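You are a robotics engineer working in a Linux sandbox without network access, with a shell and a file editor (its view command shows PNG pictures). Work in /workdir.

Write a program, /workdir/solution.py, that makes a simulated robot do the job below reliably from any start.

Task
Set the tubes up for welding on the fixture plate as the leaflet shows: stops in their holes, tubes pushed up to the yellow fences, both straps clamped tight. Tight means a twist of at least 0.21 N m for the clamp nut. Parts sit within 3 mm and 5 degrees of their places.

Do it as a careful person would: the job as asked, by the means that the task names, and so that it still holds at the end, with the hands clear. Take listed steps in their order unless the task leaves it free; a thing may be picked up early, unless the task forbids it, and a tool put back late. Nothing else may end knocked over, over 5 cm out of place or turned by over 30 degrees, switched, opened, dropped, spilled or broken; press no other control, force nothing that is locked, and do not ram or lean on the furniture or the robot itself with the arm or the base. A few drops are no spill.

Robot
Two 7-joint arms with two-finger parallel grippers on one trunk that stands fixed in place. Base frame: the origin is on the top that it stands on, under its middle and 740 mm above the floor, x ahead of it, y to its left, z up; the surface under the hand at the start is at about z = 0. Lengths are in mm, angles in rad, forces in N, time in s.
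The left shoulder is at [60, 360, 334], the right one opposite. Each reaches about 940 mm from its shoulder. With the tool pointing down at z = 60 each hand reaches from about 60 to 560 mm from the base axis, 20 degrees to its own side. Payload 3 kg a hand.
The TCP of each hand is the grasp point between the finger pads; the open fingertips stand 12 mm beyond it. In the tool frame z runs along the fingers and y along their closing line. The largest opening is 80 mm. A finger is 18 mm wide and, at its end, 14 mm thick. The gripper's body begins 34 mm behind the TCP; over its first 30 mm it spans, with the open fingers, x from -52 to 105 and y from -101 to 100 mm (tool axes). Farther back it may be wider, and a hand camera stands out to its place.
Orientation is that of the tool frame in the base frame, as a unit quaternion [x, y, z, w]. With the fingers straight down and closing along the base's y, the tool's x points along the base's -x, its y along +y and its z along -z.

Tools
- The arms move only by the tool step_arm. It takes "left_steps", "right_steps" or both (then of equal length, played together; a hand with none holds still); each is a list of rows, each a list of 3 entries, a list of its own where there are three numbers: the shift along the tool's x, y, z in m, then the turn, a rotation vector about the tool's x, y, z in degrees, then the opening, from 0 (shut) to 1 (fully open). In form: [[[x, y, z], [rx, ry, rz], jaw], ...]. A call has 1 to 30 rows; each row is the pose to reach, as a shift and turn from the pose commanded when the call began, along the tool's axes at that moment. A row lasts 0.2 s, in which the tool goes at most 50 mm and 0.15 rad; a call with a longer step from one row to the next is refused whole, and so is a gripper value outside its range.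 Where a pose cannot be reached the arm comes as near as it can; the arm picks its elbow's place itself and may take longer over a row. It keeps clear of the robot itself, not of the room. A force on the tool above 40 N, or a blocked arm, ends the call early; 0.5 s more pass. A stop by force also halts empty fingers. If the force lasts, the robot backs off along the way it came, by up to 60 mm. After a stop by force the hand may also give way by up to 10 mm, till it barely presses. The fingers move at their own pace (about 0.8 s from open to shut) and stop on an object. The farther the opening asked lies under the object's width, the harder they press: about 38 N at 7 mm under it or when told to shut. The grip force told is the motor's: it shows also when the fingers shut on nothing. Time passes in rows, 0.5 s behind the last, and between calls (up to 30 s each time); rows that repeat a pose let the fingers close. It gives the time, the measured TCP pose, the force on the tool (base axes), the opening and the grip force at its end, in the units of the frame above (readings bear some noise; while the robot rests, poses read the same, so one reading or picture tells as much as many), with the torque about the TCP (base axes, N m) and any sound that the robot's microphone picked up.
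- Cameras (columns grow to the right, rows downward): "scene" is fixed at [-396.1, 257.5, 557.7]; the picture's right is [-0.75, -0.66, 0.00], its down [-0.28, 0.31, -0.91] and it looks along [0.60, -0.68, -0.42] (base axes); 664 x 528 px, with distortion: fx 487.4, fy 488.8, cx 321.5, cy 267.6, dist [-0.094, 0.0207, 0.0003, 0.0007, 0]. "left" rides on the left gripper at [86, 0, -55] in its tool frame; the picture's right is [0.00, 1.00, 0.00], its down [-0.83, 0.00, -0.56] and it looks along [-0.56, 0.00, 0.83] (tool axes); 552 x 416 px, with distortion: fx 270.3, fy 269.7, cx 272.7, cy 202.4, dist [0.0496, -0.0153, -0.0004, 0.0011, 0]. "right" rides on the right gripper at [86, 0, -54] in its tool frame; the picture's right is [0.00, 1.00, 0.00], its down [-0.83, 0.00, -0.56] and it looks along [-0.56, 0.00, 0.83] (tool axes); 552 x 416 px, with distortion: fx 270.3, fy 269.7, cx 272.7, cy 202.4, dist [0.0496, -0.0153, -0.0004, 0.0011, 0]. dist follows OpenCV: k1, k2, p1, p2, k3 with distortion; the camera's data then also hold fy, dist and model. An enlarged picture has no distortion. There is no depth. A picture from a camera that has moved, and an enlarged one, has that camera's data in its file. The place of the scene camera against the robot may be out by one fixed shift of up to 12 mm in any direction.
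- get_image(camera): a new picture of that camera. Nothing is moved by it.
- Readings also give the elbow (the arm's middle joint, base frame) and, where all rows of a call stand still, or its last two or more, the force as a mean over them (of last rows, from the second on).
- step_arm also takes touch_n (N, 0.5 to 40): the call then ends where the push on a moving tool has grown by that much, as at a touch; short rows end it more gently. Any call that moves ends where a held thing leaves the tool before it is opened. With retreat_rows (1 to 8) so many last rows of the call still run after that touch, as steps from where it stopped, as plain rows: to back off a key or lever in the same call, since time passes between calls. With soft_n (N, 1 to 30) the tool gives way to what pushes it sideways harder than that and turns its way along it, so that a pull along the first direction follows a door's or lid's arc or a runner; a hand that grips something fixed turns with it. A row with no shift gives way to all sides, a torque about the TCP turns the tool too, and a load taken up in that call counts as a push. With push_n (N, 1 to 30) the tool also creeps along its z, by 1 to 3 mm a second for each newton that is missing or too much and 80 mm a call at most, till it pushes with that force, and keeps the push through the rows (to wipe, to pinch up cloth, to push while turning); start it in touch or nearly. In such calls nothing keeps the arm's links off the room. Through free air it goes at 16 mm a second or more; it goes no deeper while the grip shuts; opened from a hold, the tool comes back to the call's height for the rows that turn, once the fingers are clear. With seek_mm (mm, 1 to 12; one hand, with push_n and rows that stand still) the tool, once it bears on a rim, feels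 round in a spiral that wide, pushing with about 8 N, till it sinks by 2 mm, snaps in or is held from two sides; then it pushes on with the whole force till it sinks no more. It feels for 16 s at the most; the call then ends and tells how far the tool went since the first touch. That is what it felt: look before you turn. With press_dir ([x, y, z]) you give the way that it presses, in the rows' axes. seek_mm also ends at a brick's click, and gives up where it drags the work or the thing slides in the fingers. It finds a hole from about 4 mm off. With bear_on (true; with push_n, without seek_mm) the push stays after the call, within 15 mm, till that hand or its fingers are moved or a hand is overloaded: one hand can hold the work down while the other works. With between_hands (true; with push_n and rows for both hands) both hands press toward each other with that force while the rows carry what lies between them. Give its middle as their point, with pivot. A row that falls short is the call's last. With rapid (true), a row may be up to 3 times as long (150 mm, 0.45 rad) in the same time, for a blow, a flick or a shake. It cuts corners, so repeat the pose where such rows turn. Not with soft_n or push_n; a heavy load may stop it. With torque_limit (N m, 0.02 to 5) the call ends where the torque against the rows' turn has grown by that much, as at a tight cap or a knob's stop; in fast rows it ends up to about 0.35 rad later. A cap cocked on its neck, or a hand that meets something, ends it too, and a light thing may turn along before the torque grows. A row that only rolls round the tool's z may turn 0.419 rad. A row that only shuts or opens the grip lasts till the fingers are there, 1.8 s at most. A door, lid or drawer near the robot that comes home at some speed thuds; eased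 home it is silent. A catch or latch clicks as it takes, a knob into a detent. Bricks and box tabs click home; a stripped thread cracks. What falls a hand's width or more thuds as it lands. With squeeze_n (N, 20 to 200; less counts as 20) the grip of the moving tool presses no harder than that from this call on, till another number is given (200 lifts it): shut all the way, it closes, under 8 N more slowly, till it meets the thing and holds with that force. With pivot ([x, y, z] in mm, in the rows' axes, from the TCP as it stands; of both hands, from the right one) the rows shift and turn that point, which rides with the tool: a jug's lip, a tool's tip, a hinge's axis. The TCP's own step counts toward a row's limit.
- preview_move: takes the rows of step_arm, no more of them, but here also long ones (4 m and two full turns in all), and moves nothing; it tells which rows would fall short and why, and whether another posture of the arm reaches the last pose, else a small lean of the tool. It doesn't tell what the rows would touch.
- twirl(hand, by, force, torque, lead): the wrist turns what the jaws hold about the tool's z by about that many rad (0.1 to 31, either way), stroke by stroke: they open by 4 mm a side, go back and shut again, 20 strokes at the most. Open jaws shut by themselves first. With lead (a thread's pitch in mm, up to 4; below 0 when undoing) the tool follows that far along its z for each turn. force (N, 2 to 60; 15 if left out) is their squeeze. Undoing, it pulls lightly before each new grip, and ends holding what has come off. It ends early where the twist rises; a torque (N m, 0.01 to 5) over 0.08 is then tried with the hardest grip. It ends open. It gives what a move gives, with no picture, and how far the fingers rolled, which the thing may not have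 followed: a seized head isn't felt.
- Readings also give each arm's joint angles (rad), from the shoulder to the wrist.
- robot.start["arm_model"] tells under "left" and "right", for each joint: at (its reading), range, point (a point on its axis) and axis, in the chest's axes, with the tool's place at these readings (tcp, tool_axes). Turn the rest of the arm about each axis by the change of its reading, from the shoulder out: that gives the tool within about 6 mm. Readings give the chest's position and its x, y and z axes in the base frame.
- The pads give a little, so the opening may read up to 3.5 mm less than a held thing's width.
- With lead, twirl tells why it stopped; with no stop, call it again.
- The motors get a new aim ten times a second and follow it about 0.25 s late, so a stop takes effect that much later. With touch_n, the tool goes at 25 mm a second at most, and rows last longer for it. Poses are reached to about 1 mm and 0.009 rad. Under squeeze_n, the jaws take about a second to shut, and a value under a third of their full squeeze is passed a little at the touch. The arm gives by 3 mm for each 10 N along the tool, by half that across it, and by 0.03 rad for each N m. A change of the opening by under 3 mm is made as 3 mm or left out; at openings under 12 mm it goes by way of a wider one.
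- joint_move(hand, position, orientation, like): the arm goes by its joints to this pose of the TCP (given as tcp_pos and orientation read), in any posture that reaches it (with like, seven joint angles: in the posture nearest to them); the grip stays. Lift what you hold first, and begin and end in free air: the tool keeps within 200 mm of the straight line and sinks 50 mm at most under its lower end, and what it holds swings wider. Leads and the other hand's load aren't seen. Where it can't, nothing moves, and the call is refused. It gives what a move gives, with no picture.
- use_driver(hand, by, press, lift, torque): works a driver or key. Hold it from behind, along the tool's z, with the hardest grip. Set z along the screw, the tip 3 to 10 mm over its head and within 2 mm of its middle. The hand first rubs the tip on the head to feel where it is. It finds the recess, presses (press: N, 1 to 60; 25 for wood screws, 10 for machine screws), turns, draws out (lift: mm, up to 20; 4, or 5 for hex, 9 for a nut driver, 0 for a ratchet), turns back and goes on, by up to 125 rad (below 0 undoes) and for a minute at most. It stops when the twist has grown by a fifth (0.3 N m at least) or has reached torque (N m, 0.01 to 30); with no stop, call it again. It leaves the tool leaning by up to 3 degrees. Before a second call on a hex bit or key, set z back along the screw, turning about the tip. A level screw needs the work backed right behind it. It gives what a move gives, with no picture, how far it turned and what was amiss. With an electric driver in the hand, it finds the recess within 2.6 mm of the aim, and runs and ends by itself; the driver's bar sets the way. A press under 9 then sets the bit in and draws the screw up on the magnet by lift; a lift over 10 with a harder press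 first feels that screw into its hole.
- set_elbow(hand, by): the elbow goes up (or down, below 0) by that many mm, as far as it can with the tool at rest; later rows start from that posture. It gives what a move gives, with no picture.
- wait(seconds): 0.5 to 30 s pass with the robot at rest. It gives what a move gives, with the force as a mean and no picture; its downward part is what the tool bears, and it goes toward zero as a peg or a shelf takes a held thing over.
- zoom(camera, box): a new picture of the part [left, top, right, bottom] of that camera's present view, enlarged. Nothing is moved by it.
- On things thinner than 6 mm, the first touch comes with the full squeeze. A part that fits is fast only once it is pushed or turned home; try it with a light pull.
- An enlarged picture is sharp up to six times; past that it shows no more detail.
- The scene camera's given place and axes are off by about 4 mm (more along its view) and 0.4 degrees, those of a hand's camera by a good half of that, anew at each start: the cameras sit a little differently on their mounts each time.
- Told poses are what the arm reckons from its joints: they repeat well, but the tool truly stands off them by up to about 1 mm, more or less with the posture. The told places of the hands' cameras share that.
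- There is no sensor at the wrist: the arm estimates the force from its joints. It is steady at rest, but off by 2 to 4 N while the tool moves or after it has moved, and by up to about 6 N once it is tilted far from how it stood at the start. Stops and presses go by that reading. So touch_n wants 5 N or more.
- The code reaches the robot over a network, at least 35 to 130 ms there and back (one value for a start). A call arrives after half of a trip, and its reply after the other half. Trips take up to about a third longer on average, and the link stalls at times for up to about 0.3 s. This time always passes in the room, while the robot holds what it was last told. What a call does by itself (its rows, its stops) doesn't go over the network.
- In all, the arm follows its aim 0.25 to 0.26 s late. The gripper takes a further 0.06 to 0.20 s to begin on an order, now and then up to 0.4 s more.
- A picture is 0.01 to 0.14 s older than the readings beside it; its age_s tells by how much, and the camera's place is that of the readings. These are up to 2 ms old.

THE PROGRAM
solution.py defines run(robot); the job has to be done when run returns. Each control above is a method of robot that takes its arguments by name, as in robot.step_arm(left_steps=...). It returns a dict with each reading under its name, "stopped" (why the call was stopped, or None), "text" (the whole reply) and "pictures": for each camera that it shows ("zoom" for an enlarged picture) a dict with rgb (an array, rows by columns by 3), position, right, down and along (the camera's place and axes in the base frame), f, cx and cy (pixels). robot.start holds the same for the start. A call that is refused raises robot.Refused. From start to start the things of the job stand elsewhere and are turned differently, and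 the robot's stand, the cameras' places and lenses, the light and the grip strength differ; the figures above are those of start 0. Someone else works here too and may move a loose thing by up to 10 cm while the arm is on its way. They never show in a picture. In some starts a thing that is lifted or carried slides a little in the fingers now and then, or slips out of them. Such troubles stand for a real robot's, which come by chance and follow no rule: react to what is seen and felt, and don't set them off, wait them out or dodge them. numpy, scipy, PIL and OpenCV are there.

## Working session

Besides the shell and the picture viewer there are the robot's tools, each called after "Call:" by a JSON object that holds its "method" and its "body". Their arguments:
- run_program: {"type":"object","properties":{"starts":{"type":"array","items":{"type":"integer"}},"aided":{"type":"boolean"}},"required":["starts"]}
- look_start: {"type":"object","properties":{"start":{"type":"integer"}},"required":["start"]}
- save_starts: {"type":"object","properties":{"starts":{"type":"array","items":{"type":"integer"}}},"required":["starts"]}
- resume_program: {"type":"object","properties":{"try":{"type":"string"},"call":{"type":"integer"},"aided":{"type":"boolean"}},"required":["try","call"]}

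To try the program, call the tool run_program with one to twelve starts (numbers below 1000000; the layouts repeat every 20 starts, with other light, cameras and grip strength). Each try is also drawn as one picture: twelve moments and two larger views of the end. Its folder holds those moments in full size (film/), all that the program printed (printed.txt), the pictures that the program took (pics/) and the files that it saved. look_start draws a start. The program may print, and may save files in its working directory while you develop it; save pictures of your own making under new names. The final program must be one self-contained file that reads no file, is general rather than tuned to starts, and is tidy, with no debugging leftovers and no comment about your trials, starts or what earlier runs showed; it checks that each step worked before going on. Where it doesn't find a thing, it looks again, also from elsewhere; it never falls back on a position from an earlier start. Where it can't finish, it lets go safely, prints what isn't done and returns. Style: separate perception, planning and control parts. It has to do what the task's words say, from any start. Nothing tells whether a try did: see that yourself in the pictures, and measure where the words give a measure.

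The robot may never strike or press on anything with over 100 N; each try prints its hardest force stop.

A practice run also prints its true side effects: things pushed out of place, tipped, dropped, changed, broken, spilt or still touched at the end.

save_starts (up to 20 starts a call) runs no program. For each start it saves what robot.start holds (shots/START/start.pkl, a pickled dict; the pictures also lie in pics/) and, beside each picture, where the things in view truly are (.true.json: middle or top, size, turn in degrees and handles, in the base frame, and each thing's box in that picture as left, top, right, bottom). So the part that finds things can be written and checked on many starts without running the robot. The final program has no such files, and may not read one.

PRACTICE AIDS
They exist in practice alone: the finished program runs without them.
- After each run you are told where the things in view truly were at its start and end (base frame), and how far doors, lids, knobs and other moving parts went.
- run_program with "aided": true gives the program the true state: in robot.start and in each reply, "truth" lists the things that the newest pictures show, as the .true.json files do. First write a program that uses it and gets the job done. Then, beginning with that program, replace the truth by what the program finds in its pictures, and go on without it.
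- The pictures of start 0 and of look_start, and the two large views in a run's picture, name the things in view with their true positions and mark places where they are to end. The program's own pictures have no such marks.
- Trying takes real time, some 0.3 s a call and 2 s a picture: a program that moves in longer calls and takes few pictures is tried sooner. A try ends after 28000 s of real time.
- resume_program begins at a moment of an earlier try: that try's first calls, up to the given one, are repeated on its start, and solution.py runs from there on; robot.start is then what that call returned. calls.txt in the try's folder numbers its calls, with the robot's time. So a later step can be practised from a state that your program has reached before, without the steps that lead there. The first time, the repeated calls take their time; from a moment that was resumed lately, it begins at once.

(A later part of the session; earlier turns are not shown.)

Call:
{"method": "run_program", "body": {"starts": [155,99,139,151,144,123,128,133], "aided": true}}

```text
start 155: the program ran to its end; ended at 2393 s after 1232 calls; force stops 0; side effects: none; picture: runs/048_start155/film.png
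truly, at the start (base frame, mm): long tube middle [336.0, 3.0, 13.0], turned -6.0 degrees; long tube middle [428.0, -91.0, 13.0], turned 1.0 degrees; short tube middle [153.0, -152.0, 13.0], turned 51.0 degrees; short tube middle [494.0, -232.0, 13.0], turned -93.0 degrees; short tube middle [392.0, -731.0, 13.0], turned 164.0 degrees; round stop middle [27.0, -670.0, 17.0], turned 55.0 degrees; round stop middle [438.0, -497.0, 17.0], turned 86.0 degrees; round stop middle [492.0, -499.0, 17.0], turned -7.0 degrees; round stop middle [433.0, -583.0, 17.0], turned 92.0 degrees; round stop middle [469.0, -430.0, 12.0], turned -98.0 degrees; clamp strap middle [103.0, -578.0, 6.0], turned -6.0 degrees; clamp strap middle [413.0, -647.0, 6.0], turned -82.0 degrees; clamp nut middle [501.0, -438.0, 6.0], turned -108.0 degrees; clamp nut middle [497.0, -360.0, 6.0], turned -158.0 degrees; stop block middle [260.0, -665.0, 9.0], turned -90.0 degrees; welding leaflet middle [644.0, -345.0, 133.0], turned -89.0 degrees
truly, at the end (base frame, mm): long tube middle [270.0, -372.0, 33.0], turned 90.0 degrees; long tube middle [369.0, -372.0, 33.0], turned -90.0 degrees; short tube middle [153.0, -152.0, 13.0], turned 51.0 degrees; short tube middle [494.0, -232.0, 13.0], turned -93.0 degrees; short tube middle [392.0, -731.0, 13.0], turned 164.0 degrees; round stop middle [27.0, -670.0, 17.0], turned 55.0 degrees; round stop middle [438.0, -497.0, 17.0], turned 86.0 degrees; round stop middle [492.0, -499.0, 17.0], turned -7.0 degrees; round stop middle [469.0, -430.0, 12.0], turned -98.0 degrees; clamp strap middle [315.0, -414.0, 51.0], turned -91.0 degrees; clamp strap middle [315.0, -266.0, 51.0], turned -90.0 degrees; clamp nut middle [315.0, -415.0, 63.0], turned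 36.0 degrees; clamp nut middle [315.0, -265.0, 63.0], turned 134.0 degrees; stop block middle [260.0, -665.0, 9.0], turned -90.0 degrees; welding leaflet middle [644.0, -345.0, 133.0], turned -89.0 degrees; feet leaflet middle [629.0, 415.0, 133.0], turned -90.0 degrees
Looking again: the long tube is not in the fingers.
Looking again: the strap is not in the fingers.
Looking again: the strap at (207, -555) is no longer there.
The tubes are set up and both straps are clamped.

start 99: the program ran to its end; ended at 2152 s after 1064 calls; force stops 0; side effects: none; picture: runs/048_start99/film.png
truly, at the start (base frame, mm): long tube middle [469.0, -81.0, 13.0], turned 0.0 degrees; long tube middle [231.0, -180.0, 13.0], turned -15.0 degrees; short tube middle [293.0, -270.0, 13.0], turned 5.0 degrees; short tube middle [446.0, -225.0, 13.0], turned 8.0 degrees; short tube middle [394.0, -848.0, 13.0], turned 165.0 degrees; round stop middle [270.0, -661.0, 17.0], turned -70.0 degrees; round stop middle [137.0, -619.0, 17.0], turned -23.0 degrees; round stop middle [210.0, -877.0, 17.0], turned -74.0 degrees; round stop middle [143.0, -435.0, 12.0], turned 93.0 degrees; round stop middle [623.0, -782.0, 17.0], turned -128.0 degrees; round stop middle [137.0, -794.0, 17.0], turned -163.0 degrees; clamp strap middle [423.0, -688.0, 6.0], turned -95.0 degrees; clamp strap middle [462.0, -760.0, 6.0], turned -87.0 degrees; clamp nut middle [475.0, -449.0, 6.0], turned -176.0 degrees; clamp nut middle [458.0, -526.0, 6.0], turned 73.0 degrees; stop block middle [260.0, -765.0, 9.0], turned -90.0 degrees
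truly, at the end (base frame, mm): long tube middle [270.0, -473.0, 33.0], turned -90.0 degrees; long tube middle [370.0, -475.0, 33.0], turned -91.0 degrees; short tube middle [293.0, -270.0, 13.0], turned 5.0 degrees; short tube middle [446.0, -225.0, 13.0], turned 8.0 degrees; short tube middle [394.0, -848.0, 13.0], turned 165.0 degrees; round stop middle [270.0, -661.0, 17.0], turned -70.0 degrees; round stop middle [137.0, -619.0, 17.0], turned -23.0 degrees; round stop middle [210.0, -877.0, 17.0], turned -74.0 degrees; round stop middle [143.0, -435.0, 12.0], turned 93.0 degrees; round stop middle [623.0, -782.0, 17.0], turned -128.0 degrees; round stop middle [137.0, -794.0, 17.0], turned -163.0 degrees; clamp strap middle [316.0, -366.0, 51.0], turned -90.0 degrees; clamp strap middle [316.0, -515.0, 51.0], turned 90.0 degrees; clamp nut middle [315.0, -365.0, 63.0], turned 75.0 degrees; clamp nut middle [315.0, -515.0, 63.0], turned -92.0 degrees; stop block middle [260.0, -765.0, 9.0], turned -90.0 degrees
The tubes are set up and both straps are clamped.

start 139: the program ran to its end; ended at 2121 s after 1058 calls; force stops 0; side effects: none; picture: runs/048_start139/film.png
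truly, at the start (base frame, mm): long tube middle [469.0, -81.0, 13.0], turned 0.0 degrees; long tube middle [231.0, -180.0, 13.0], turned -15.0 degrees; short tube middle [293.0, -270.0, 13.0], turned 5.0 degrees; short tube middle [446.0, -225.0, 13.0], turned 8.0 degrees; short tube middle [394.0, -848.0, 13.0], turned 165.0 degrees; round stop middle [270.0, -661.0, 17.0], turned -70.0 degrees; round stop middle [137.0, -619.0, 17.0], turned -23.0 degrees; round stop middle [210.0, -877.0, 17.0], turned -74.0 degrees; round stop middle [143.0, -435.0, 12.0], turned 93.0 degrees; round stop middle [623.0, -782.0, 17.0], turned -128.0 degrees; round stop middle [137.0, -794.0, 17.0], turned -163.0 degrees; clamp strap middle [423.0, -688.0, 6.0], turned -95.0 degrees; clamp strap middle [462.0, -760.0, 6.0], turned -87.0 degrees; clamp nut middle [475.0, -449.0, 6.0], turned -176.0 degrees; clamp nut middle [458.0, -526.0, 6.0], turned 73.0 degrees; stop block middle [260.0, -765.0, 9.0], turned -90.0 degrees
truly, at the end (base frame, mm): long tube middle [270.0, -474.0, 33.0], turned -90.0 degrees; long tube middle [369.0, -476.0, 33.0], turned -90.0 degrees; short tube middle [293.0, -270.0, 13.0], turned 5.0 degrees; short tube middle [446.0, -225.0, 13.0], turned 8.0 degrees; round stop middle [143.0, -435.0, 12.0], turned 93.0 degrees; round stop middle [137.0, -794.0, 17.0], turned -163.0 degrees; clamp strap middle [315.0, -365.0, 51.0], turned -90.0 degrees; clamp strap middle [315.0, -515.0, 51.0], turned 90.0 degrees; clamp nut middle [315.0, -365.0, 63.0], turned 71.0 degrees; clamp nut middle [315.0, -515.0, 63.0], turned 150.0 degrees; welding leaflet middle [643.0, -481.0, 133.0], turned -88.0 degrees; upturned stool frame middle [335.0, 315.0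, 60.0], turned -90.0 degrees; feet leaflet middle [629.0, 315.0, 133.0], turned -90.0 degrees
The tubes are set up and both straps are clamped.

start 151: the program ran to its end; ended at 2142 s after 1081 calls; force stops 0; side effects: none; picture: runs/048_start151/film.png
truly, at the start (base frame, mm): long tube middle [419.0, -76.0, 13.0], turned -1.0 degrees; long tube middle [323.0, -143.0, 13.0], turned 7.0 degrees; short tube middle [230.0, -246.0, 13.0], turned -158.0 degrees; short tube middle [455.0, -244.0, 13.0], turned -10.0 degrees; short tube middle [428.0, -836.0, 13.0], turned 155.0 degrees; round stop middle [144.0, -550.0, 17.0], turned 4.0 degrees; round stop middle [44.0, -823.0, 17.0], turned 82.0 degrees; round stop middle [270.0, -878.0, 17.0], turned 127.0 degrees; round stop middle [465.0, -484.0, 17.0], turned -138.0 degrees; round stop middle [518.0, -543.0, 17.0], turned 116.0 degrees; round stop middle [502.0, -615.0, 17.0], turned -118.0 degrees; clamp strap middle [81.0, -654.0, 6.0], turned -10.0 degrees; clamp strap middle [425.0, -756.0, 6.0], turned -90.0 degrees; clamp nut middle [478.0, -329.0, 6.0], turned -18.0 degrees; clamp nut middle [548.0, -716.0, 6.0], turned 30.0 degrees; rubber glide middle [486.0, -6.0, 6.0], turned -90.0 degrees
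truly, at the end (base frame, mm): long tube middle [269.0, -471.0, 33.0], turned -90.0 degrees; long tube middle [370.0, -476.0, 33.0], turned 90.0 degrees; short tube middle [230.0, -246.0, 13.0], turned -158.0 degrees; short tube middle [455.0, -244.0, 13.0], turned -10.0 degrees; round stop middle [144.0, -550.0, 17.0], turned 4.0 degrees; round stop middle [44.0, -823.0, 17.0], turned 82.0 degrees; round stop middle [465.0, -484.0, 17.0], turned -138.0 degrees; round stop middle [518.0, -543.0, 17.0], turned 116.0 degrees; clamp strap middle [315.0, -365.0, 51.0], turned -90.0 degrees; clamp strap middle [315.0, -514.0, 51.0], turned 90.0 degrees; clamp nut middle [315.0, -365.0, 63.0], turned 59.0 degrees; clamp nut middle [315.0, -515.0, 63.0], turned -27.0 degrees; welding leaflet middle [648.0, -465.0, 133.0], turned -90.0 degrees; upturned stool frame middle [335.0, 315.0, 60.0], turned -90.0 degrees; feet leaflet middle [629.0, 315.0, 133.0], turned -90.0 degrees
The tubes are set up and both straps are clamped.

start 144: the program ran to its end; ended at 2180 s after 1103 calls; force stops 0; side effects: none; picture: runs/048_start144/film.png
truly, at the start (base frame, mm): long tube middle [341.0, -199.0, 13.0], turned -5.0 degrees; long tube middle [365.0, -260.0, 13.0], turned 0.0 degrees; short tube middle [297.0, -352.0, 13.0], turned 8.0 degrees; short tube middle [484.0, -421.0, 13.0], turned -94.0 degrees; short tube middle [478.0, -823.0, 13.0], turned 9.0 degrees; round stop middle [165.0, -470.0, 17.0], turned 124.0 degrees; round stop middle [442.0, -677.0, 17.0], turned -75.0 degrees; round stop middle [583.0, -907.0, 17.0], turned 21.0 degrees; round stop middle [100.0, -530.0, 17.0], turned 119.0 degrees; round stop middle [96.0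, -789.0, 17.0], turned -29.0 degrees; round stop middle [418.0, -982.0, 17.0], turned 156.0 degrees; clamp strap middle [266.0, -755.0, 6.0], turned -90.0 degrees; clamp strap middle [93.0, -656.0, 6.0], turned 12.0 degrees; clamp nut middle [448.0, -323.0, 6.0], turned -10.0 degrees; clamp nut middle [490.0, -581.0, 6.0], turned 43.0 degrees; rubber glide middle [486.0, -34.0, 6.0], turned -90.0 degrees
truly, at the end (base frame, mm): long tube middle [262.0, -575.0, 33.0], turned -90.0 degrees; long tube middle [369.0, -575.0, 33.0], turned -90.0 degrees; short tube middle [297.0, -352.0, 13.0], turned 8.0 degrees; short tube middle [484.0, -421.0, 13.0], turned -94.0 degrees; short tube middle [478.0, -823.0, 13.0], turned 9.0 degrees; round stop middle [165.0, -470.0, 17.0], turned 124.0 degrees; round stop middle [442.0, -677.0, 17.0], turned -75.0 degrees; round stop middle [583.0, -907.0, 17.0], turned 21.0 degrees; round stop middle [100.0, -530.0, 17.0], turned 119.0 degrees; round stop middle [96.0, -789.0, 17.0], turned -29.0 degrees; round stop middle [418.0, -982.0, 17.0], turned 156.0 degrees; clamp strap middle [315.0, -615.0, 51.0], turned -90.0 degrees; clamp strap middle [316.0, -464.0, 51.0], turned 90.0 degrees; clamp nut middle [315.0, -465.0, 63.0], turned 130.0 degrees; clamp nut middle [315.0, -615.0, 63.0], turned -11.0 degrees; stop block middle [260.0, -865.0, 9.0], turned -90.0 degrees
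The tubes are set up and both straps are clamped.

start 123: the program ran to its end; ended at 1991 s after 1052 calls; force stops 0; side effects: none; picture: runs/048_start123/film.png
truly, at the start (base frame, mm): long tube middle [443.0, 79.0, 13.0], turned -2.0 degrees; long tube middle [472.0, -50.0, 13.0], turned -7.0 degrees; short tube middle [158.0, -92.0, 13.0], turned -14.0 degrees; short tube middle [493.0, -260.0, 13.0], turned 69.0 degrees; short tube middle [370.0, -725.0, 13.0], turned -176.0 degrees; round stop middle [99.0, -710.0, 17.0], turned -94.0 degrees; round stop middle [169.0, -373.0, 17.0], turned 69.0 degrees; round stop middle [450.0, -452.0, 17.0], turned 46.0 degrees; clamp strap middle [439.0, -554.0, 6.0], turned -91.0 degrees; clamp strap middle [411.0, -603.0, 6.0], turned -89.0 degrees; clamp nut middle [490.0, -681.0, 6.0], turned 6.0 degrees; clamp nut middle [506.0, -503.0, 6.0], turned 158.0 degrees; welding leaflet middle [645.0, -382.0, 133.0], turned -89.0 degrees; rubber glide middle [486.0, 144.0, 6.0], turned -90.0 degrees; rubber glide middle [414.0, 144.0, 6.0], turned -90.0 degrees; knurled foot middle [331.0, 144.0, 24.0], turned -90.0 degrees
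truly, at the end (base frame, mm): long tube middle [269.0, -325.0, 33.0], turned 90.0 degrees; long tube middle [369.0, -323.0, 33.0], turned 90.0 degrees; short tube middle [158.0, -92.0, 13.0], turned -14.0 degrees; short tube middle [493.0, -260.0, 13.0], turned 69.0 degrees; short tube middle [370.0, -725.0, 13.0], turned -176.0 degrees; round stop middle [143.0, -596.0, 17.0], turned -161.0 degrees; round stop middle [99.0, -710.0, 17.0], turned -94.0 degrees; round stop middle [170.0, -652.0, 17.0], turned 163.0 degrees; round stop middle [169.0, -373.0, 17.0], turned 69.0 degrees; round stop middle [450.0, -452.0, 17.0], turned 46.0 degrees; round stop middle [81.0, -465.0, 17.0], turned 82.0 degrees; clamp strap middle [316.0, -214.0, 51.0], turned -90.0 degrees; clamp strap middle [315.0, -364.0, 51.0], turned -89.0 degrees; clamp nut middle [315.0, -365.0, 63.0], turned -20.0 degrees; clamp nut middle [315.0, -215.0, 63.0], turned -109.0 degrees; stop block middle [260.0, -615.0, 9.0], turned -90.0 degrees
The tubes are set up and both straps are clamped.

start 128: the program ran to its end; ended at 2124 s after 1056 calls; force stops 0; side effects: none; picture: runs/048_start128/film.png
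truly, at the start (base frame, mm): long tube middle [274.0, -77.0, 13.0], turned -4.0 degrees; long tube middle [424.0, -150.0, 13.0], turned -1.0 degrees; short tube middle [203.0, -201.0, 13.0], turned -8.0 degrees; short tube middle [476.0, -257.0, 13.0], turned -90.0 degrees; short tube middle [517.0, -815.0, 13.0], turned 176.0 degrees; round stop middle [468.0, -653.0, 17.0], turned 28.0 degrees; round stop middle [125.0, -576.0, 17.0], turned -82.0 degrees; round stop middle [112.0, -798.0, 17.0], turned -98.0 degrees; round stop middle [96.0, -621.0, 17.0], turned -3.0 degrees; round stop middle [159.0, -690.0, 17.0], turned 73.0 degrees; clamp strap middle [472.0, -713.0, 6.0], turned -87.0 degrees; clamp strap middle [412.0, -763.0, 6.0], turned -92.0 degrees; clamp nut middle [310.0, -255.0, 6.0], turned -17.0 degrees; rubber glide middle [486.0, -6.0, 6.0], turned -90.0 degrees; stop block middle [260.0, -765.0, 9.0], turned -90.0 degrees; rubber glide middle [486.0, 66.0, 6.0], turned -90.0 degrees
truly, at the end (base frame, mm): long tube middle [368.0, -475.0, 33.0], turned -90.0 degrees; long tube middle [270.0, -476.0, 33.0], turned -90.0 degrees; short tube middle [203.0, -201.0, 13.0], turned -8.0 degrees; short tube middle [476.0, -257.0, 13.0], turned -90.0 degrees; round stop middle [437.0, -503.0, 17.0], turned -78.0 degrees; round stop middle [468.0, -653.0, 17.0], turned 28.0 degrees; round stop middle [125.0, -576.0, 17.0], turned -82.0 degrees; round stop middle [112.0, -798.0, 17.0], turned -98.0 degrees; round stop middle [96.0, -621.0, 17.0], turned -3.0 degrees; round stop middle [159.0, -690.0, 17.0], turned 73.0 degrees; clamp strap middle [316.0, -365.0, 51.0], turned -90.0 degrees; clamp strap middle [315.0, -515.0, 51.0], turned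 90.0 degrees; clamp nut middle [315.0, -365.0, 63.0], turned -178.0 degrees; clamp nut middle [315.0, -515.0, 63.0], turned -128.0 degrees; stop block middle [260.0, -765.0, 9.0], turned -90.0 degrees; welding leaflet middle [624.0, -459.0, 133.0], turned -87.0 degrees
The tubes are set up and both straps are clamped.

start 133: the program ran to its end; ended at 2145 s after 1073 calls; force stops 0; side effects: none; picture: runs/048_start133/film.png
truly, at the start (base frame, mm): long tube middle [410.0, -93.0, 13.0], turned -177.0 degrees; long tube middle [331.0, -152.0, 13.0], turned 3.0 degrees; short tube middle [210.0, -234.0, 13.0], turned -165.0 degrees; short tube middle [468.0, -215.0, 13.0], turned -178.0 degrees; short tube middle [459.0, -813.0, 13.0], turned 1.0 degrees; round stop middle [164.0, -547.0, 17.0], turned -134.0 degrees; round stop middle [349.0, -833.0, 17.0], turned 28.0 degrees; round stop middle [134.0, -625.0, 17.0], turned -62.0 degrees; round stop middle [497.0, -561.0, 17.0], turned -9.0 degrees; round stop middle [569.0, -852.0, 17.0], turned -17.0 degrees; round stop middle [407.0, -875.0, 17.0], turned -52.0 degrees; clamp strap middle [450.0, -710.0, 6.0], turned -92.0 degrees; clamp strap middle [464.0, -756.0, 6.0], turned -88.0 degrees; clamp nut middle [476.0, -662.0, 6.0], turned 80.0 degrees; clamp nut middle [503.0, -409.0, 6.0], turned 9.0 degrees; rubber glide middle [486.0, -6.0, 6.0], turned -90.0 degrees
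truly, at the end (base frame, mm): long tube middle [270.0, -472.0, 33.0], turned 90.0 degrees; long tube middle [369.0, -475.0, 33.0], turned 90.0 degrees; short tube middle [210.0, -234.0, 13.0], turned -165.0 degrees; short tube middle [468.0, -215.0, 13.0], turned -178.0 degrees; short tube middle [459.0, -813.0, 13.0], turned 1.0 degrees; round stop middle [164.0, -547.0, 17.0], turned -134.0 degrees; round stop middle [497.0, -561.0, 17.0], turned -9.0 degrees; round stop middle [569.0, -852.0, 17.0], turned -17.0 degrees; round stop middle [407.0, -875.0, 17.0], turned -52.0 degrees; clamp strap middle [315.0, -514.0, 51.0], turned 88.0 degrees; clamp strap middle [315.0, -366.0, 51.0], turned -113.0 degrees; clamp nut middle [315.0, -515.0, 63.0], turned -96.0 degrees; clamp nut middle [315.0, -365.0, 63.0], turned -105.0 degrees; welding leaflet middle [639.0, -465.0, 133.0], turned -90.0 degrees; upturned stool frame middle [335.0, 315.0, 60.0], turned -90.0 degrees; feet leaflet middle [629.0, 315.0, 133.0], turned -90.0 degrees
Looking again: the strap at (449, -710) is no longer there.
The tubes are set up and both straps are clamped.
```

```bash
cd /workdir && for d in runs/048_start*; do echo $d; grep " X " $d/log.txt | cut -c1-400; done
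```

```text
runs/048_start123
 412   X start [('clamp str', 51.0, -90.0), ('clamp nut', 63.0, -111.0)]
1123   X end [('clamp str', 51.0, -90.0), ('clamp nut', 63.0, -109.0)] 1.0 1.0 1.6 1.1 1.0 1.1 0.9 1.4 1.4 1.4 1.6 1.1 0.8 1.6 0.9 1.5 0.9 1.5 1.6 0.9 1.6 1.1 1.1 1.0 1.5 1.5 1.3 1.3 1.4 1.5 1.5 1.5 1.5 0.9 1.4 1.5 1.0 1.0 1.0 1.0 0.9 1.7 0.9 1.5 1.1 1.3 1.6 1.0 1.0 0.9 1.5 1.3 1.5 1.5 1.5 1.4 1.6 1.1 0.9 1.6
1390   X start [('clamp str', 51.0, -90.0), ('clamp nut', 63.0, -22.0)]
1976   X end [('clamp str', 51.0, -89.0), ('clamp nut', 63.0, -20.0)] 1.4 1.2 1.3 1.4 1.3 1.3 1.2 1.2 1.4 1.3 0.3 0.3 0.2 0.3 0.3 0.2 0.2 0.2 0.1 0.1 0.1 0.1 0.1 0.1 0.0 0.0 0.1 0.1 0.0 0.1 0.1 0.1 0.1 0.1 0.1 0.1 0.0 1.9 0.0 0.0 1.9 0.0 1.9 0.0 0.0 0.0 0.9 0.0 0.0 0.0 1.9 0.0 0.1 0.3 1.3 1.3 1.3 1.4 1.4 1.3
runs/048_start128
 424   X start [('clamp str', 51.0, -90.0), ('clamp nut', 63.0, 172.0)]
1145   X end [('clamp str', 51.0, -90.0), ('clamp nut', 63.0, -179.0)] 1.3 1.3 1.6 0.8 1.4 1.1 1.2 1.9 1.4 1.2 1.2 1.6 1.0 1.9 0.8 1.4 1.6 0.7 1.2 1.5 0.5 1.7 1.5 0.7 1.5 0.9 1.2 1.3 1.5 0.8 1.4 1.3 1.4 1.5 0.9 1.3 1.1 1.4 1.2 1.4 1.2 1.4 1.4 1.4 1.2 1.0 1.8 1.2 1.3 1.4 1.4 0.9 1.9 1.6 0.8 1.1 1.5 1.2 1.4 1.1
1386   X start [('clamp str', 51.0, 90.0), ('clamp nut', 63.0, -141.0)]
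2111   X end [('clamp str', 51.0, 90.0), ('clamp nut', 63.0, -128.0)] 1.0 1.0 0.9 1.4 1.4 1.9 1.9 1.0 0.8 1.3 1.6 1.0 1.3 1.1 1.2 0.6 1.9 1.5 0.9 1.4 1.3 1.2 1.5 0.9 1.4 1.3 1.5 1.4 1.5 1.1 1.7 0.9 1.3 1.3 1.6 0.9 1.5 1.0 0.6 1.6 1.5 0.8 1.5 1.0 1.4 1.7 1.0 0.9 1.3 1.3 1.7 0.5 1.4 1.2 1.4 1.3 1.4 1.3 1.2 1.4
runs/048_start133
 467   X start [('clamp str', 51.0, -90.0), ('clamp nut', 63.0, -121.0)]
1176   X end [('clamp str', 51.0, -113.0), ('clamp nut', 63.0, -105.0)] 1.1 1.2 1.1 1.1 1.1 1.0 1.6 1.0 1.5 1.6 0.9 1.6 1.0 1.5 1.5 1.8 1.2 1.1 1.1 1.2 1.2 1.5 1.5 1.4 1.9 1.9 1.3 1.4 1.3 1.3 1.4 1.4 1.4 1.4 1.4 1.5 0.9 1.4 1.5 0.9 1.5 1.4 1.3 1.5 0.9 1.4 1.4 1.4 1.4 1.3 1.4 1.4 1.4 1.4 1.3 1.5 1.0 1.3 1.5 0.8
1418   X start [('clamp str', 51.0, 90.0), ('clamp nut', 63.0, -98.0)]
2132   X end [('clamp str', 51.0, 88.0), ('clamp nut', 63.0, -96.0)] 1.4 1.3 1.6 0.7 1.4 1.9 1.9 1.5 1.3 1.3 1.4 1.5 1.3 1.4 1.4 1.3 1.3 1.3 1.4 1.3 1.4 1.3 1.3 1.4 1.4 1.3 1.3 1.4 1.3 1.4 1.3 1.3 1.5 1.3 1.4 1.4 1.4 1.3 1.3 1.3 1.4 1.3 1.4 1.4 1.2 1.3 1.3 1.4 1.4 1.4 1.4 1.4 1.4 1.4 1.4 1.4 1.4 1.4 1.4 1.3
runs/048_start139
 431   X start [('clamp str', 51.0, -90.0), ('clamp nut', 63.0, 65.0)]
1150   X end [('clamp str', 51.0, -90.0), ('clamp nut', 63.0, 70.0)] 1.0 0.9 1.5 1.5 0.8 1.5 0.6 1.9 1.9 1.4 1.6 1.2 1.3 1.2 1.0 1.6 1.1 1.2 1.0 1.8 1.0 1.7 1.2 1.2 1.1 1.1 1.2 1.1 1.0 1.6 1.0 1.2 1.5 1.5 1.5 1.5 1.5 1.6 1.0 1.7 1.0 1.6 1.1 1.0 1.2 1.4 1.6 0.9 1.6 1.0 1.6 1.1 1.1 0.9 1.6 1.1 1.2 1.7 1.2 1.0
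1387   X start [('clamp str', 51.0, 90.0), ('clamp nut', 63.0, 149.0)]
2107   X end [('clamp str', 51.0, 90.0), ('clamp nut', 63.0, 150.0)] 1.4 1.2 1.4 1.3 1.2 1.2 1.2 1.2 1.3 1.3 1.2 1.3 1.3 1.2 1.5 0.8 1.1 1.2 1.5 1.2 1.2 1.1 1.8 1.4 1.5 0.8 1.3 1.3 1.2 1.3 1.2 1.1 1.5 1.3 1.1 1.9 1.1 1.5 1.4 1.2 1.2 1.2 1.2 1.3 1.4 1.2 1.2 1.3 1.3 1.2 1.4 1.2 1.4 1.5 1.2 1.4 1.4 1.2 1.2 1.2
runs/048_start144
 467   X start [('clamp str', 51.0, 90.0), ('clamp nut', 63.0, 131.0)]
1167   X end [('clamp str', 51.0, 90.0), ('clamp nut', 63.0, 130.0)] 1.0 1.1 1.1 1.5 1.1 1.0 1.6 1.2 1.1 0.9 1.5 1.6 1.0 1.0 1.1 1.1 1.0 1.1 1.1 0.9 1.6 1.0 1.1 1.1 1.5 0.9 1.5 1.0 1.1 1.0 0.9 1.5 1.0 1.0 0.9 1.4 1.4 1.6 1.1 1.2 1.2 1.1 1.1 1.1 1.1 1.0 1.0 0.9 1.5 0.8 1.4 1.5 0.9 1.5 0.8 1.4 1.5 1.0 1.0 1.7
1410   X start [('clamp str', 51.0, -90.0), ('clamp nut', 63.0, -12.0)]
2165   X end [('clamp str', 51.0, -90.0), ('clamp nut', 63.0, -11.0)] 1.0 1.8 1.1 1.1 1.2 1.0 1.7 1.0 1.0 1.5 1.5 1.6 1.1 1.1 1.1 0.9 1.6 1.0 1.6 1.1 1.1 1.0 1.7 1.1 1.2 1.2 1.0 1.6 1.0 1.6 1.2 1.1 1.0 1.5 1.6 0.8 1.8 1.2 1.0 1.2 1.7 1.1 1.1 1.2 1.1 1.1 1.1 0.9 1.3 1.5 1.6 1.0 1.7 1.0 1.8 1.1 1.1 1.1 1.0 1.7
runs/048_start151
 435   X start [('clamp str', 51.0, -90.0), ('clamp nut', 63.0, 45.0)]
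1158   X end [('clamp str', 51.0, -90.0), ('clamp nut', 63.0, 59.0)] 0.6 1.3 1.2 1.4 1.2 1.2 1.2 1.2 1.3 1.3 1.4 1.3 1.4 1.2 1.2 1.2 1.5 1.0 0.8 1.2 1.2 1.2 1.2 1.2 1.3 1.3 1.2 1.3 1.2 1.4 1.3 1.2 1.3 1.2 1.3 1.3 1.4 1.4 1.2 1.2 1.2 1.3 1.2 1.2 1.2 1.4 1.2 1.2 1.2 1.2 1.2 1.2 1.3 1.2 1.3 1.3 1.2 1.3 1.3 1.2
1404   X start [('clamp str', 51.0, 90.0), ('clamp nut', 63.0, -37.0)]
2129   X end [('clamp str', 51.0, 90.0), ('clamp nut', 63.0, -27.0)] 1.2 1.2 1.3 1.4 1.3 1.4 1.4 1.2 1.3 1.2 1.4 1.1 1.4 1.2 1.2 1.2 1.4 1.1 1.3 1.2 1.2 1.3 1.2 1.2 1.1 1.5 1.2 1.3 1.2 1.4 1.4 1.2 1.4 1.2 1.3 1.3 1.2 1.3 1.3 1.4 1.3 1.3 1.2 1.3 1.3 1.3 1.3 1.3 1.5 1.3 1.4 1.2 1.2 1.3 1.1 1.3 1.3 1.1 1.9 1.2
runs/048_start155
 628   X start [('clamp str', 51.0, -90.0), ('clamp nut', 63.0, 125.0)]
1358   X end [('clamp str', 51.0, -90.0), ('clamp nut', 63.0, 133.0)] 0.9 1.5 1.7 0.9 1.4 1.4 1.5 1.5 0.9 1.5 1.4 1.5 1.1 1.0 1.4 1.5 1.4 1.3 1.9 1.1 1.0 1.5 1.4 1.5 1.5 1.1 1.6 0.9 1.6 1.0 1.4 1.6 1.0 1.6 1.0 1.4 1.4 1.5 1.5 1.0 1.5 1.7 1.0 1.0 1.4 1.7 1.0 1.5 1.6 1.0 1.4 1.4 1.5 1.6 1.0 1.7 1.0 1.7 1.0 1.0
1694   X start [('clamp str', 51.0, -90.0), ('clamp nut', 63.0, 55.0)]
2376   X end [('clamp str', 51.0, -91.0), ('clamp nut', 63.0, 36.0)] 0.3 1.3 1.1 1.9 1.5 0.8 1.3 1.4 1.3 1.2 1.5 1.3 1.5 0.7 1.4 1.3 1.4 1.3 1.3 1.3 1.4 1.4 1.4 1.1 1.5 1.4 1.9 1.9 1.8 1.3 1.4 1.3 1.5 0.8 1.4 1.4 1.3 1.4 1.4 1.1 0.5 1.9 1.9 -0.0 0.0 0.0 0.0 1.9 0.0 0.0 0.0 0.0 0.0 0.0 0.4 0.0 0.3 0.4 1.9 0.4
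runs/048_start99
 438   X start [('clamp str', 51.0, -90.0), ('clamp nut', 63.0, 68.0)]
1152   X end [('clamp str', 51.0, -90.0), ('clamp nut', 63.0, 74.0)] 1.0 0.8 1.5 1.6 1.0 1.0 0.9 1.6 1.0 1.6 1.1 1.0 1.7 0.9 1.4 1.4 1.6 0.8 1.4 1.5 0.9 1.5 0.8 1.5 0.9 1.5 0.9 1.5 1.0 1.0 0.8 1.4 1.6 1.0 1.0 1.6 1.2 0.9 1.6 0.9 1.6 1.0 0.8 1.5 1.1 1.0 1.0 1.1 0.9 1.4 1.5 1.7 1.0 1.1 1.7 1.1 1.1 1.5 1.5 1.5
1397   X start [('clamp str', 51.0, 90.0), ('clamp nut', 63.0, -103.0)]
2138   X end [('clamp str', 51.0, 90.0), ('clamp nut', 63.0, -92.0)] 1.0 1.6 1.0 1.7 1.0 1.7 1.0 1.6 1.4 1.5 1.5 1.6 0.9 1.9 0.7 1.5 1.5 1.4 1.6 0.9 1.4 1.6 1.0 1.5 1.7 1.1 1.0 1.5 1.2 1.6 1.2 1.2 1.1 1.0 1.6 1.4 1.5 1.6 0.8 1.6 1.1 1.0 1.1 0.9 1.4 1.8 1.1 1.2 1.4 1.5 1.7 1.2 1.3 1.0 1.1 1.5 1.5 1.4 1.6 0.9
```

```bash
cd /workdir && cat src/35_survey.py
```

```text
# ======================================================================================
# Perception: the plate, the bench and the parts on it
# ======================================================================================

HOLE_RADIUS = 8.0
BLOCK_HOLES = np.array([(x, y, 0.0) for x in (-25, 25) for y in (-50, 0, 50)])
CELL = 2.0
MAP_X, MAP_Y = np.arange(-100, 900, CELL), np.arange(-1200, 400, CELL)
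TALLEST = 280.0          # that a thing on the bench is taken to be
WORK_WIDTH = 500.0       # of the job's share of the bench, left of the plate
WALL_GAP = 4.0           # behind the bench's edge
REAR = -220.0            # the room behind this x is not looked at, and not entered
ON_A_LEVEL = (20, 20, 1e-3, 1e-4, 1e-4, 0.3)
COCKED_STOP = Pose((6, 0, 5.5), rot_y(0.36))     # stuck half way out of its hole


def dark_spots(view):
    """Where the picture has holes, at the level of the plate."""
    grey = view.rgb.mean(2)
    dark = (grey < 0.6 * cv2.medianBlur(grey.astype(np.uint8), 31)) & (view.open > 0)
    _, _, stats, centres = cv2.connectedComponentsWithStats(dark.astype(np.uint8))
    places = on_level(view.camera, view.rays(centres), PLATE_HEIGHT)
    width, height, area = (stats[:, 2:] * view.pixel_size(places)[:, None] ** np.array([1, 1, 2])).T
    return places[(area > 80) & (area < 480) & (np.maximum(width, height) < 30)]


def match_holes(spots, pattern, least):
    """The pose at which most holes of a pattern lie on spots, or None."""
    best, most = None, least - 1
    apart = np.linalg.norm(spots[:, None] - spots[None], axis=-1)
    for i, j in zip(*np.nonzero(np.abs(apart - HOLE_PITCH) < 4)):
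        turn = rot_z(np.arctan2(*(spots[j] - spots[i])[1::-1]))
        turned = pattern @ turn.T
        holes = spots[i] - turned[:, None] + turned[None]
        gaps = np.linalg.norm(holes[:, :, None] - spots, axis=-1)
        counts = (gaps.min(2) < 8).sum(1)
        if counts.max() > most:
            most, gaps = counts.max(), gaps[counts.argmax()]
            near = gaps.min(1) < 8
            best = rigid_fit(pattern[near], spots[gaps.argmin(1)[near]])
    return best


def rigid_fit(model, measured):
    """The level pose that brings model points closest to measured ones."""
    a, b = model - model.mean(0), measured - measured.mean(0)
    turn = rot_z(np.arctan2(np.cross(a, b)[:, 2].sum(), (a * b)[:, :2].sum()))
    return Pose(measured.mean(0) - turn @ model.mean(0), turn)


def find_plate(views):
    for view in views:
        plate = match_holes(dark_spots(view), HOLES, 19)
        if plate is not None:
            return plate
    return None


def find_block(views, plate):
    for view in views:
        spots = dark_spots(view)
        middle = match_holes(spots[fixture_solids(plate)[0].distance(spots) > 15], BLOCK_HOLES, 6)
        if middle is not None:
            return block_solid(Pose(middle.p * (1, 1, 0), middle.R))
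    return None


def measure_holes(view, plate, solids, reach, least=22):
    """The holes that show at least so many of 24 points of their rim.

    Returns their places on the plate and in the room.
    """
    known, measured = [], []
    for hole in HOLES:
        frame = plate @ Pose(hole)
        visible = view.sees(frame(circle(24) * (HOLE_RADIUS + 2) + UP), solids)
        if visible.sum() < least:
            continue
        for search in (reach, reach / 2, 1.0):
            edges = bore_edges(frame, view.eye, HOLE_RADIUS, 24)
            gaps, found = find_edges(view, edges, None, search)
            found &= visible
            rows = np.c_[edges.across[:, :2], (edges.across * unit(edges.points - frame.p)).sum(1)]
            answer = np.linalg.lstsq(rows[found], gaps[found], rcond=None)[0]
            frame = frame.shifted((*answer[:2], 0))
        scatter = (rows @ answer - gaps)[found] / view.pixel_size(frame.p)
        if found.sum() >= least and abs(answer[2]) < 1.0 and scatter.std() < 0.45:
            known.append(hole)
            measured.append(frame.p)
    return np.reshape(known, (-1, 3)), np.reshape(measured, (-1, 3))


def calibrate(views, plate):
    """Fits the calibration and the plate's pose to the holes seen from several sides."""
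    spread = np.repeat([2.5, 0.005, 0.002, 50, 0.3, 0.1], [3, 3, 7, 2, 1, 1])

    def unpacked(x):
        mount, offsets, shift, turn = np.split(x * spread, [6, 13, 16])
        return Calibration(mount, offsets), plate.shifted(shift) @ Pose(R=rot_z(turn[0]))

    def errors(x):
        calibration, placed = unpacked(x)
        out = [x]
        for view, known, rays in sights:
            gaps = on_level(calibration.camera(view), rays, placed.p[2]) - placed(known)
            gaps = gaps[:, :2] / (0.15 + view.eye[2] / 1500)
            out += [3 * gaps.mean(0), (gaps - gaps.mean(0)).ravel()]
        return np.concatenate(out)

    placed = plate
    for reach in (5.0, 5.0, 3.0):
        sights = []
        for view in views:
            known, measured = measure_holes(view, placed, fixture_solids(placed), reach)
            if len(known) >= 4:
                sights.append((view, known, view.rays(view.project(measured))))
        if len(sights) < 3:
            raise Trouble("the plate's holes are not seen clearly")
        calibration, placed = unpacked(least_squares(errors, np.zeros(len(spread))).x)
        for view in views:
            view.camera = calibration.camera(view)
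    return calibration, placed


def map_points(z):
    return np.stack(np.broadcast_arrays(MAP_X[:, None], MAP_Y[None], float(z)), -1)


def disc(diameter):
    return cv2.getStructuringElement(cv2.MORPH_ELLIPSE, (int(diameter) | 1,) * 2)


def bare_wood(view):
    """Where the picture shows wood, without the specks that the leaflet's prints give."""
    return cv2.morphologyEx(view.colours["wood"], cv2.MORPH_OPEN, disc(7)) * view.open


def wood_map(views):
    """Where any view shows the bench top, and where any view reaches."""
    points = map_points(0)
    return np.max([view.sample(points, bare_wood(view), view.open) for view in views], 0) > 0.5


def off_the_plate(view, plate):
    """Where the picture has steel that is brighter than the plate."""
    grey = view.rgb.mean(2)
    level, free = view.sample(plate(HOLES + (0, 25, 0))[None], grey, view.open)
    level = np.percentile(level[free > 0.99], 40) if (free > 0.99).any() else 255.0
    return view.colours["steel"] * ramp(grey / (level + 1), 1.2, 1.5)


def colour_map(views, masks, layers, z):
    """How far the views agree that the level z has a colour; one half where none tells."""
    points, total, weight = map_points(z), 0.5e-4, 1e-4
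    for view, mask, layer in zip(views, masks, layers):
        value, free = view.sample(points, layer, mask)
        share = free * (0.1 + unit(view.eye - points)[..., 2] ** 4)
        total, weight = total + share * value, weight + share
    return (total / weight).astype(np.float32)


def footprint(solids, z, margin):
    """The map of where the solids come within the margin at the level z."""
    points, covered = map_points(z), np.zeros((len(MAP_X), len(MAP_Y)), bool)
    for solid in solids:
        low, high = solid.bounds()
        near = np.ix_((MAP_X > low[0] - margin) & (MAP_X < high[0] + margin),
                      (MAP_Y > low[1] - margin) & (MAP_Y < high[1] + margin))
        covered[near] |= solid.distance(points[near]) < margin
    return covered


def blobs(mask, thinnest):
    """The patches of a map that are at least that thick, each as its points."""
    count, labels = cv2.connectedComponents(
        cv2.morphologyEx(mask.astype(np.uint8), cv2.MORPH_OPEN, disc(thinnest / CELL)))
    points = map_points(0)
    return [points[labels == k] for k in range(1, count)]


def find_bench(views):
    """The limits in x and y of the bench top that has been seen."""
    top = np.vstack([b for b in blobs(wood_map(views)[0], 14) if len(b) > 2500])
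    limits = np.array([np.sort(top[:, k])[[60, -60]] for k in (0, 1)])
    for axis, side, outward in ((0, 1, 1), (1, 0, -1)):
        line = np.zeros((200, 3))
        line[:, axis], line[:, 1 - axis] = limits[axis, side], np.linspace(*limits[1 - axis], 200)
        limits[axis, side] += outward * wood_edge(views, line, outward * np.eye(3)[axis])
    return limits


def wood_edge(views, line, outward):
    """How far outward of a line the wood ends; nothing where no view shows its end."""
    steps, ends = np.arange(-12, 12, 0.5) + 0.25, []
    for view in views:
        wood, free = view.sample(line[:, None] + steps[:, None] * outward,
                                 view.colours["wood"], view.open)
        clean = (free.min(1) > 0.99) & (wood[:, :8].min(1) > 0.9) & (wood[:, -8:].max(1) < 0.1)
        clean &= unit(view.eye - line)[:, 2] > 0.8
        ends += list(wood[clean].sum(1) / 2 - 12)
    return np.median(ends) if len(ends) > 10 else -WALL_GAP


def wall_solids(bench):
    back, right = bench[0][1] + WALL_GAP, bench[1][0] - WALL_GAP
    return [block((-2000, 2000), (right - 500, right), (0, 2000)),
            block((back, back + 500), (-2000, 2000), (0, 2000)),
            block((REAR - 500, REAR), (-2000, 2000), (0, 2000))]


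def on_bench(bench, margin):
    (near, back), (right, left) = bench
    return np.outer((MAP_X > near + margin) & (MAP_X < back - margin),
                    (MAP_Y > right + margin) & (MAP_Y < left - margin))


def find_leaflets(views, bench, known):
    """Leaflets hide wide patches of the bench, with a straight front edge of bright paper."""
    wood, reached = wood_map(views)
    hidden = reached & ~wood & on_bench(bench, 6) & ~footprint(known, 5, 8)
    solids = []
    for patch in blobs(hidden, 70):
        ys = np.unique(patch[:, 1])
        front = np.array([patch[patch[:, 1] == y, 0].min() for y in ys]) - CELL / 2
        straight = np.abs(front - np.median(front)) < 25
        for tolerance in (8, 3, 3):
            if straight.sum() >= 25:
                line = np.polyfit(ys[straight], front[straight], 1)
                straight = np.abs(np.polyval(line, ys) - front) < tolerance
        if straight.sum() >= 25:
            foot = Pose((line[1], 0, 0), rot_z(-np.arctan(line[0])))
            local = foot.inverse()(patch)
            across = local[local[:, 0] < 50, 1]
            foot, width = foot @ Pose((0, (across.min() + across.max()) / 2, 0)), np.ptp(across) + 4
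            if looks_like_paper(views, foot, width):
                solids += leaflet_solids(foot, width)
    return solids


def looks_like_paper(views, foot, width):
    sheet = foot @ Pose(R=rot_y(LEAFLET_LEAN))
    points = sheet(box_surface((0, 0), (-width / 2, width / 2), (5, 100), 8))[None]
    bright = []
    for view in views:
        rgb, neutral, free = view.sample(points, view.rgb, view.colours["steel"], view.open)
        level = np.median(view.rgb[view.colours["wood"] > 0.9])
        bright += list(((rgb.mean(-1) > level) & (neutral > 0.5))[free > 0.99])
    return len(bright) > 0 and np.mean(bright) > 0.3


def find_clutter(views, bench, known):
    """Boxes round whatever else stands on the bench, as high as its outlines allow."""
    solids, woods = [], [bare_wood(view) for view in views]

    def filled(points):
        strange, wood = np.moveaxis([view.sample(points, layer, wood) for view, layer, wood
                                     in zip(views, unexplained, woods)], 1, 0) > 0.5
        return (strange.sum(0) >= 2) & ~wood.any(0)

    for z in (10, 40, 115):
        unexplained = [(1 - v.colours["wood"]) * v.clear_of(known + solids) for v in views]
        free = on_bench(bench, 6) & ~footprint(known, 3, 10)
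        for patch in blobs(filled(map_points(z)) & free, 16):
            centre, size, degrees = cv2.minAreaRect(patch[:, :2].astype(np.float32))
            top = z + 4
            while top < TALLEST and filled(patch[None, ::3][:, :30000] + top * UP).mean() > 0.8:
                top += 4
            solids.append(Solid(Pose((*centre, top / 2), rot_z(np.radians(degrees))),
                                (size[0] / 2 + 5, size[1] / 2 + 5, top / 2)))
    return solids


def rounded(values, radius):
    kernel = disc(2 * radius / CELL).astype(np.float32)
    return cv2.filter2D(values, -1, kernel / kernel.sum())


def likeness(values, kind):
    """For each cell, how well a part of the kind would explain the map there, and its yaw."""
    length, width = kind.size[:2]
    if kind.is_round:
        inside, around = rounded(values, width / 2 - 2), rounded(values, width / 2 + 10)
        return 1.2 * inside - 0.5 * around, np.zeros(values.shape)
    best, yaws = np.zeros(values.shape, np.float32), np.zeros(values.shape)
    reach = int(length / 2 + 16) // int(CELL)
    grid = CELL * np.stack(np.mgrid[-reach:reach + 1, -reach:reach + 1], -1)
    for yaw in np.arange(0, np.pi, 12 / length):
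        along, across = np.moveaxis(np.abs(grid @ rot_z(yaw)[:2, :2]) - kind.half[:2], -1, 0)
        zones = [(along < -2) & (across < -2), (along < 0) & (abs(across - 6) < 3),
                 (across < -2) & (abs(along - 7) < 4)]
        kernel = sum(weight * zone / zone.sum() for weight, zone in zip((1, -0.5, -0.5), zones))
        score = cv2.filter2D(values, -1, kernel.astype(np.float32))
        yaws[score > best], best = yaw, np.maximum(score, best)
    return best, yaws


def guesses(values, kind, floor, least):
    """Poses at which the map suggests a part, the likeliest first."""
    score, yaws = likeness(values, kind)
    peaks = np.argwhere((score > least) & (score >= cv2.dilate(score, disc(9))))
    return [Pose((MAP_X[i], MAP_Y[j], floor + resting_height(kind)), rot_z(yaws[i, j]))
            for i, j in sorted(peaks, key=lambda cell: -score[tuple(cell)])[:40]]


def overlap(a, b):
    """Whether two parts would take up the same room."""
    def reaches_into(part, other):
        length, width, _ = half = part.kind.half
        core = part.pose(np.outer(np.linspace(-1, 1, 25), (length - width, 0, 0)))
        return any(solid.distance(core).min() < 0.5 * half.min() for solid in other.solids)
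    return reaches_into(a, b) or reaches_into(b, a)


def best_views(part, views, solids):
    """The three views that show most of a part, from as high above as may be."""
    points = part.balls[::7, :3] + (part.kind.half[2] + 15) * UP
    return sorted(views, key=lambda view: -unit(view.eye - part.pose.p)[2]
                  - 2 * view.sees(points, solids).mean())[:3]


def fit_aslant(part, views, solids, rises):
    """Fits a part that may sit higher than it should, with one end raised by each of the rises."""
    kind = part.kind
    freedom = (20, 20, 4, 1e-4, 1e-4 if kind.is_round else 0.08, 0.3)
    poses = [part.pose @ Pose((0, 0, abs(rise) / 2), rot_y(np.arcsin(rise / kind.size[0])))
             for rise in rises]
    return [fit_lengthwise(Part(kind, pose, part.seat), views, solids, freedom, 6.0, part.pose.R)
            for pose in poses]


def is_propped(part, solids):
    """Whether the higher half of a part rests on one of the solids."""
    higher = unit(part.pose.R[:, 0] * part.pose.R[2, 0] + 1e-9)
    points = part.balls[(part.balls[:, :3] - part.pose.p) @ higher > -5, :3]
    return abs(min(solid.distance(points).min() for solid in solids)) < 6


def other_rests(part):
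    """The ways in which a part may lie on a level after it has been dropped."""
    if part.kind is STOP:
        axes = [np.eye(3), rot_y(np.pi)] + [lying_axes(k * np.pi / 4) for k in range(8)]
    else:
        rolls = (0, np.pi / 2) if part.kind is STRAP else ()
        axes = [rot_z(part.pose.yaw) @ turn_about(0, roll) for roll in rolls]
    return map(part.turned, axes)


def strayed(tube):
    """Places that a long tube on the plate may have been pushed to, the nearest first."""
    ways = sorted(itertools.product((0, 9, -9, 18, -18, 28, -28), (0, 11, -11, 22, -22)),
                  key=lambda way: np.abs(way).sum())
    return [replace(tube, pose=tube.pose @ Pose((0, across, 0), rot_z(swing / tube.kind.half[0])))
            for across, swing in ways[1:]]


def settle(part, views, solids, reach=6.0):
    """Fits a part as it is taken to lie; one that fits poorly is tried in other ways."""
    near = best_views(part, views, solids)
    fits = [fit_lengthwise(part, near, solids, ON_A_LEVEL, reach)]
    for other in strayed(part) if part.seat and part.kind is LONG_TUBE else ():
        if fits[-1].match > 0.78:
            break
        fit = fit_lengthwise(other, near, solids, ON_A_LEVEL, reach)
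        fits += [fit] if fit.seen > 0.4 else []
    if part.seat is None and fits[0].match < 0.85:
        fits += [fit_part(other, near, solids, ON_A_LEVEL, 8.0)
                 for other in other_rests(fits[0].part)]
        if len(near) > 1 and not part.kind.is_round and part.is_upright:
            level = part.turned(rot_z(part.pose.yaw))
            fits += [replace(fit, match=fit.match - 0.1)
                     for fit in fit_aslant(level, near, solids, (12, -12, 25, -25, 45, -45))
                     if is_propped(fit.part, solids)]
    return max(fits, key=lambda fit: fit.match + 0.08 * fit.part.pose.R[2, 2])


def unseated(part, views, scene):
    """The fit of a part that close views show to be raised out of its seat, or None."""
    solids = scene.solids(part)
    level, = fit_aslant(part, views, solids, [0])
    if part.kind is STOP:
        lead, raised = 0.22, [fit_part(replace(part, pose=part.pose @ turn @ COCKED_STOP), views,
                                       solids, (5, 5, 4, 0.1, 0.1, 1e-4), 6.0)
                              for turn in STOP.turns[::4]]
    else:
        lead, raised = 0.1, fit_aslant(part, views, solids, (12, -12, 25, -25))
    fit = max([level] + raised, key=lambda fit: fit.match + lead * (fit is level))
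    rise = (scene.plate @ part.seat).inverse()(fit.part.ends)[:, 2].max()
    aside = np.hypot(*scene.off_seat(fit.part, part.seat)[:2])
    is_out = rise > 7 or (part.kind is STOP and max(rise, aside) > 2.5)
    return fit if is_out and fit.match > 0.65 and fit.seen > 0.5 else None


def suggested_parts(views, scene, fixed, found, kinds, heights, least):
    """Parts that the colours suggest at some heights above the bench, beside those found."""
    plate_top = footprint(fixture_solids(scene.plate)[:1], 10, 0.1)
    for height in heights:
        floor, on_plate = scene.floor + height, height > 0
        masks = [view.clear_of(fixed, floor) for view in views]
        for kind in kinds:
            layers = [off_the_plate(view, scene.plate) if on_plate and kind.colour == "steel"
                      else view.colours[kind.colour] for view in views]
            top = floor + (20 if kind is STOP else kind.size[2] - 1)
            values = colour_map(views, masks, layers, top)
            values *= on_bench(scene.bench, -2) & (MAP_Y < scene.plate.p[1] + WORK_WIDTH)
            if not on_plate or kind.is_round:
                values *= plate_top == on_plate
            values *= ~footprint(fixed + [s for p in found for s in p.solids], floor + 8, 1)
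            for pose in guesses(values, kind, floor, least):
                if not on_plate or scene.is_on_plate(Part(kind, pose)):
                    yield Part(kind, pose)


def find_parts(views, scene):
    """The loose parts that the views show, at their last known places or elsewhere.

    Where some are missing, fainter hints are followed too, also on top of the set-up.
    """
    found, matches, seated = [], [], [part for part in scene.parts if part.seat is not None]
    fixed = scene.furniture + ROBOT_BASES + [s for part in seated for s in part.solids]

    def missing():
        return [kind for kind in KINDS if sum(p.kind is kind for p in found + seated) < kind.count]

    def consider(part):
        is_known = part in scene.parts
        if not any(overlap(part, other) for other in found + seated if other.kind is part.kind):
            fit = settle(part, views, fixed + [s for other in found for s in other.solids])
            if (fit.match > (0.45 if is_known and part.kind.is_round else 0.65)
                    and fit.seen > (0.15 if is_known else 0.4)
                    and not (part.kind is STOP and scene.is_sunk(fit.part))
                    and not any(overlap(fit.part, other) for other in found + seated)):
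                found.append(fit.part)
                matches.append(fit.match)

    levels = (0, PLATE_HEIGHT, PLATE_HEIGHT + LONG_TUBE.size[2])
    plain = suggested_parts(views, scene, fixed, found, KINDS, levels[:2], 0.6)
    for part in itertools.chain(scene.loose(), plain):
        consider(part)
    for kind in missing():
        for part in suggested_parts(views, scene, fixed, found, [kind], levels, 0.38):
            if kind in missing():
                consider(part)
    ranked = seated + [found[k] for k in np.argsort(matches)[::-1]]
    return [part for kind in KINDS for part in [p for p in ranked if p.kind is kind][:kind.count]
            if part.seat is None]


def plate_shift(view, scene):
    """By how much the plate's holes lie off their known places, as this posture has it."""
    known, measured = measure_holes(view, scene.plate, scene.solids(), 2.5, 15)
    return np.median(measured - scene.plate(known), 0) if len(known) else np.zeros(3)


def fit_held(part, views):
    """Fits a part between the jaws, where it may have sunk, and a bar may have sagged.

    One picture tells its distance poorly, so unless it has clearly slid, the part is taken
    to sit as it was gripped.
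    """
    closing = views[0].tool.R[:, 1]
    across = unit(np.cross(closing, UP))
    axes = np.c_[across, closing, np.cross(across, closing)]
    firm = fit_lengthwise(part, views, [], (0.6, 0.5, 1.2, 0.008, 0.01, 0.008), 6.0, axes)
    freedom = (0.6, 0.5, 4, 0.008, 0.01 if part.kind.is_round else 0.1, 0.008)
    sunk = [Part(part.kind, part.pose.shifted(-drop * UP)) for drop in (0, 8)]
    slid = max((fit_part(other, views, [], freedom, 6.0, axes) for other in sunk),
               key=lambda fit: fit.match)
    return slid if slid.match > firm.match + 0.3 else firm


def find_bare_bench(views, scene):
    """Points on a grid round which the bench top, or a loose part that lay on it, was seen."""
    lain_on = footprint([s for part in scene.loose() for s in part.solids], 8, 10)
    top = (wood_map(views)[0] | lain_on) & (MAP_Y < scene.plate.p[1] + WORK_WIDTH - 150)
    top = cv2.erode(top.astype(np.uint8), disc(60 / CELL)) > 0
    return map_points(0)[::12, ::12][top[::12, ::12]]
```

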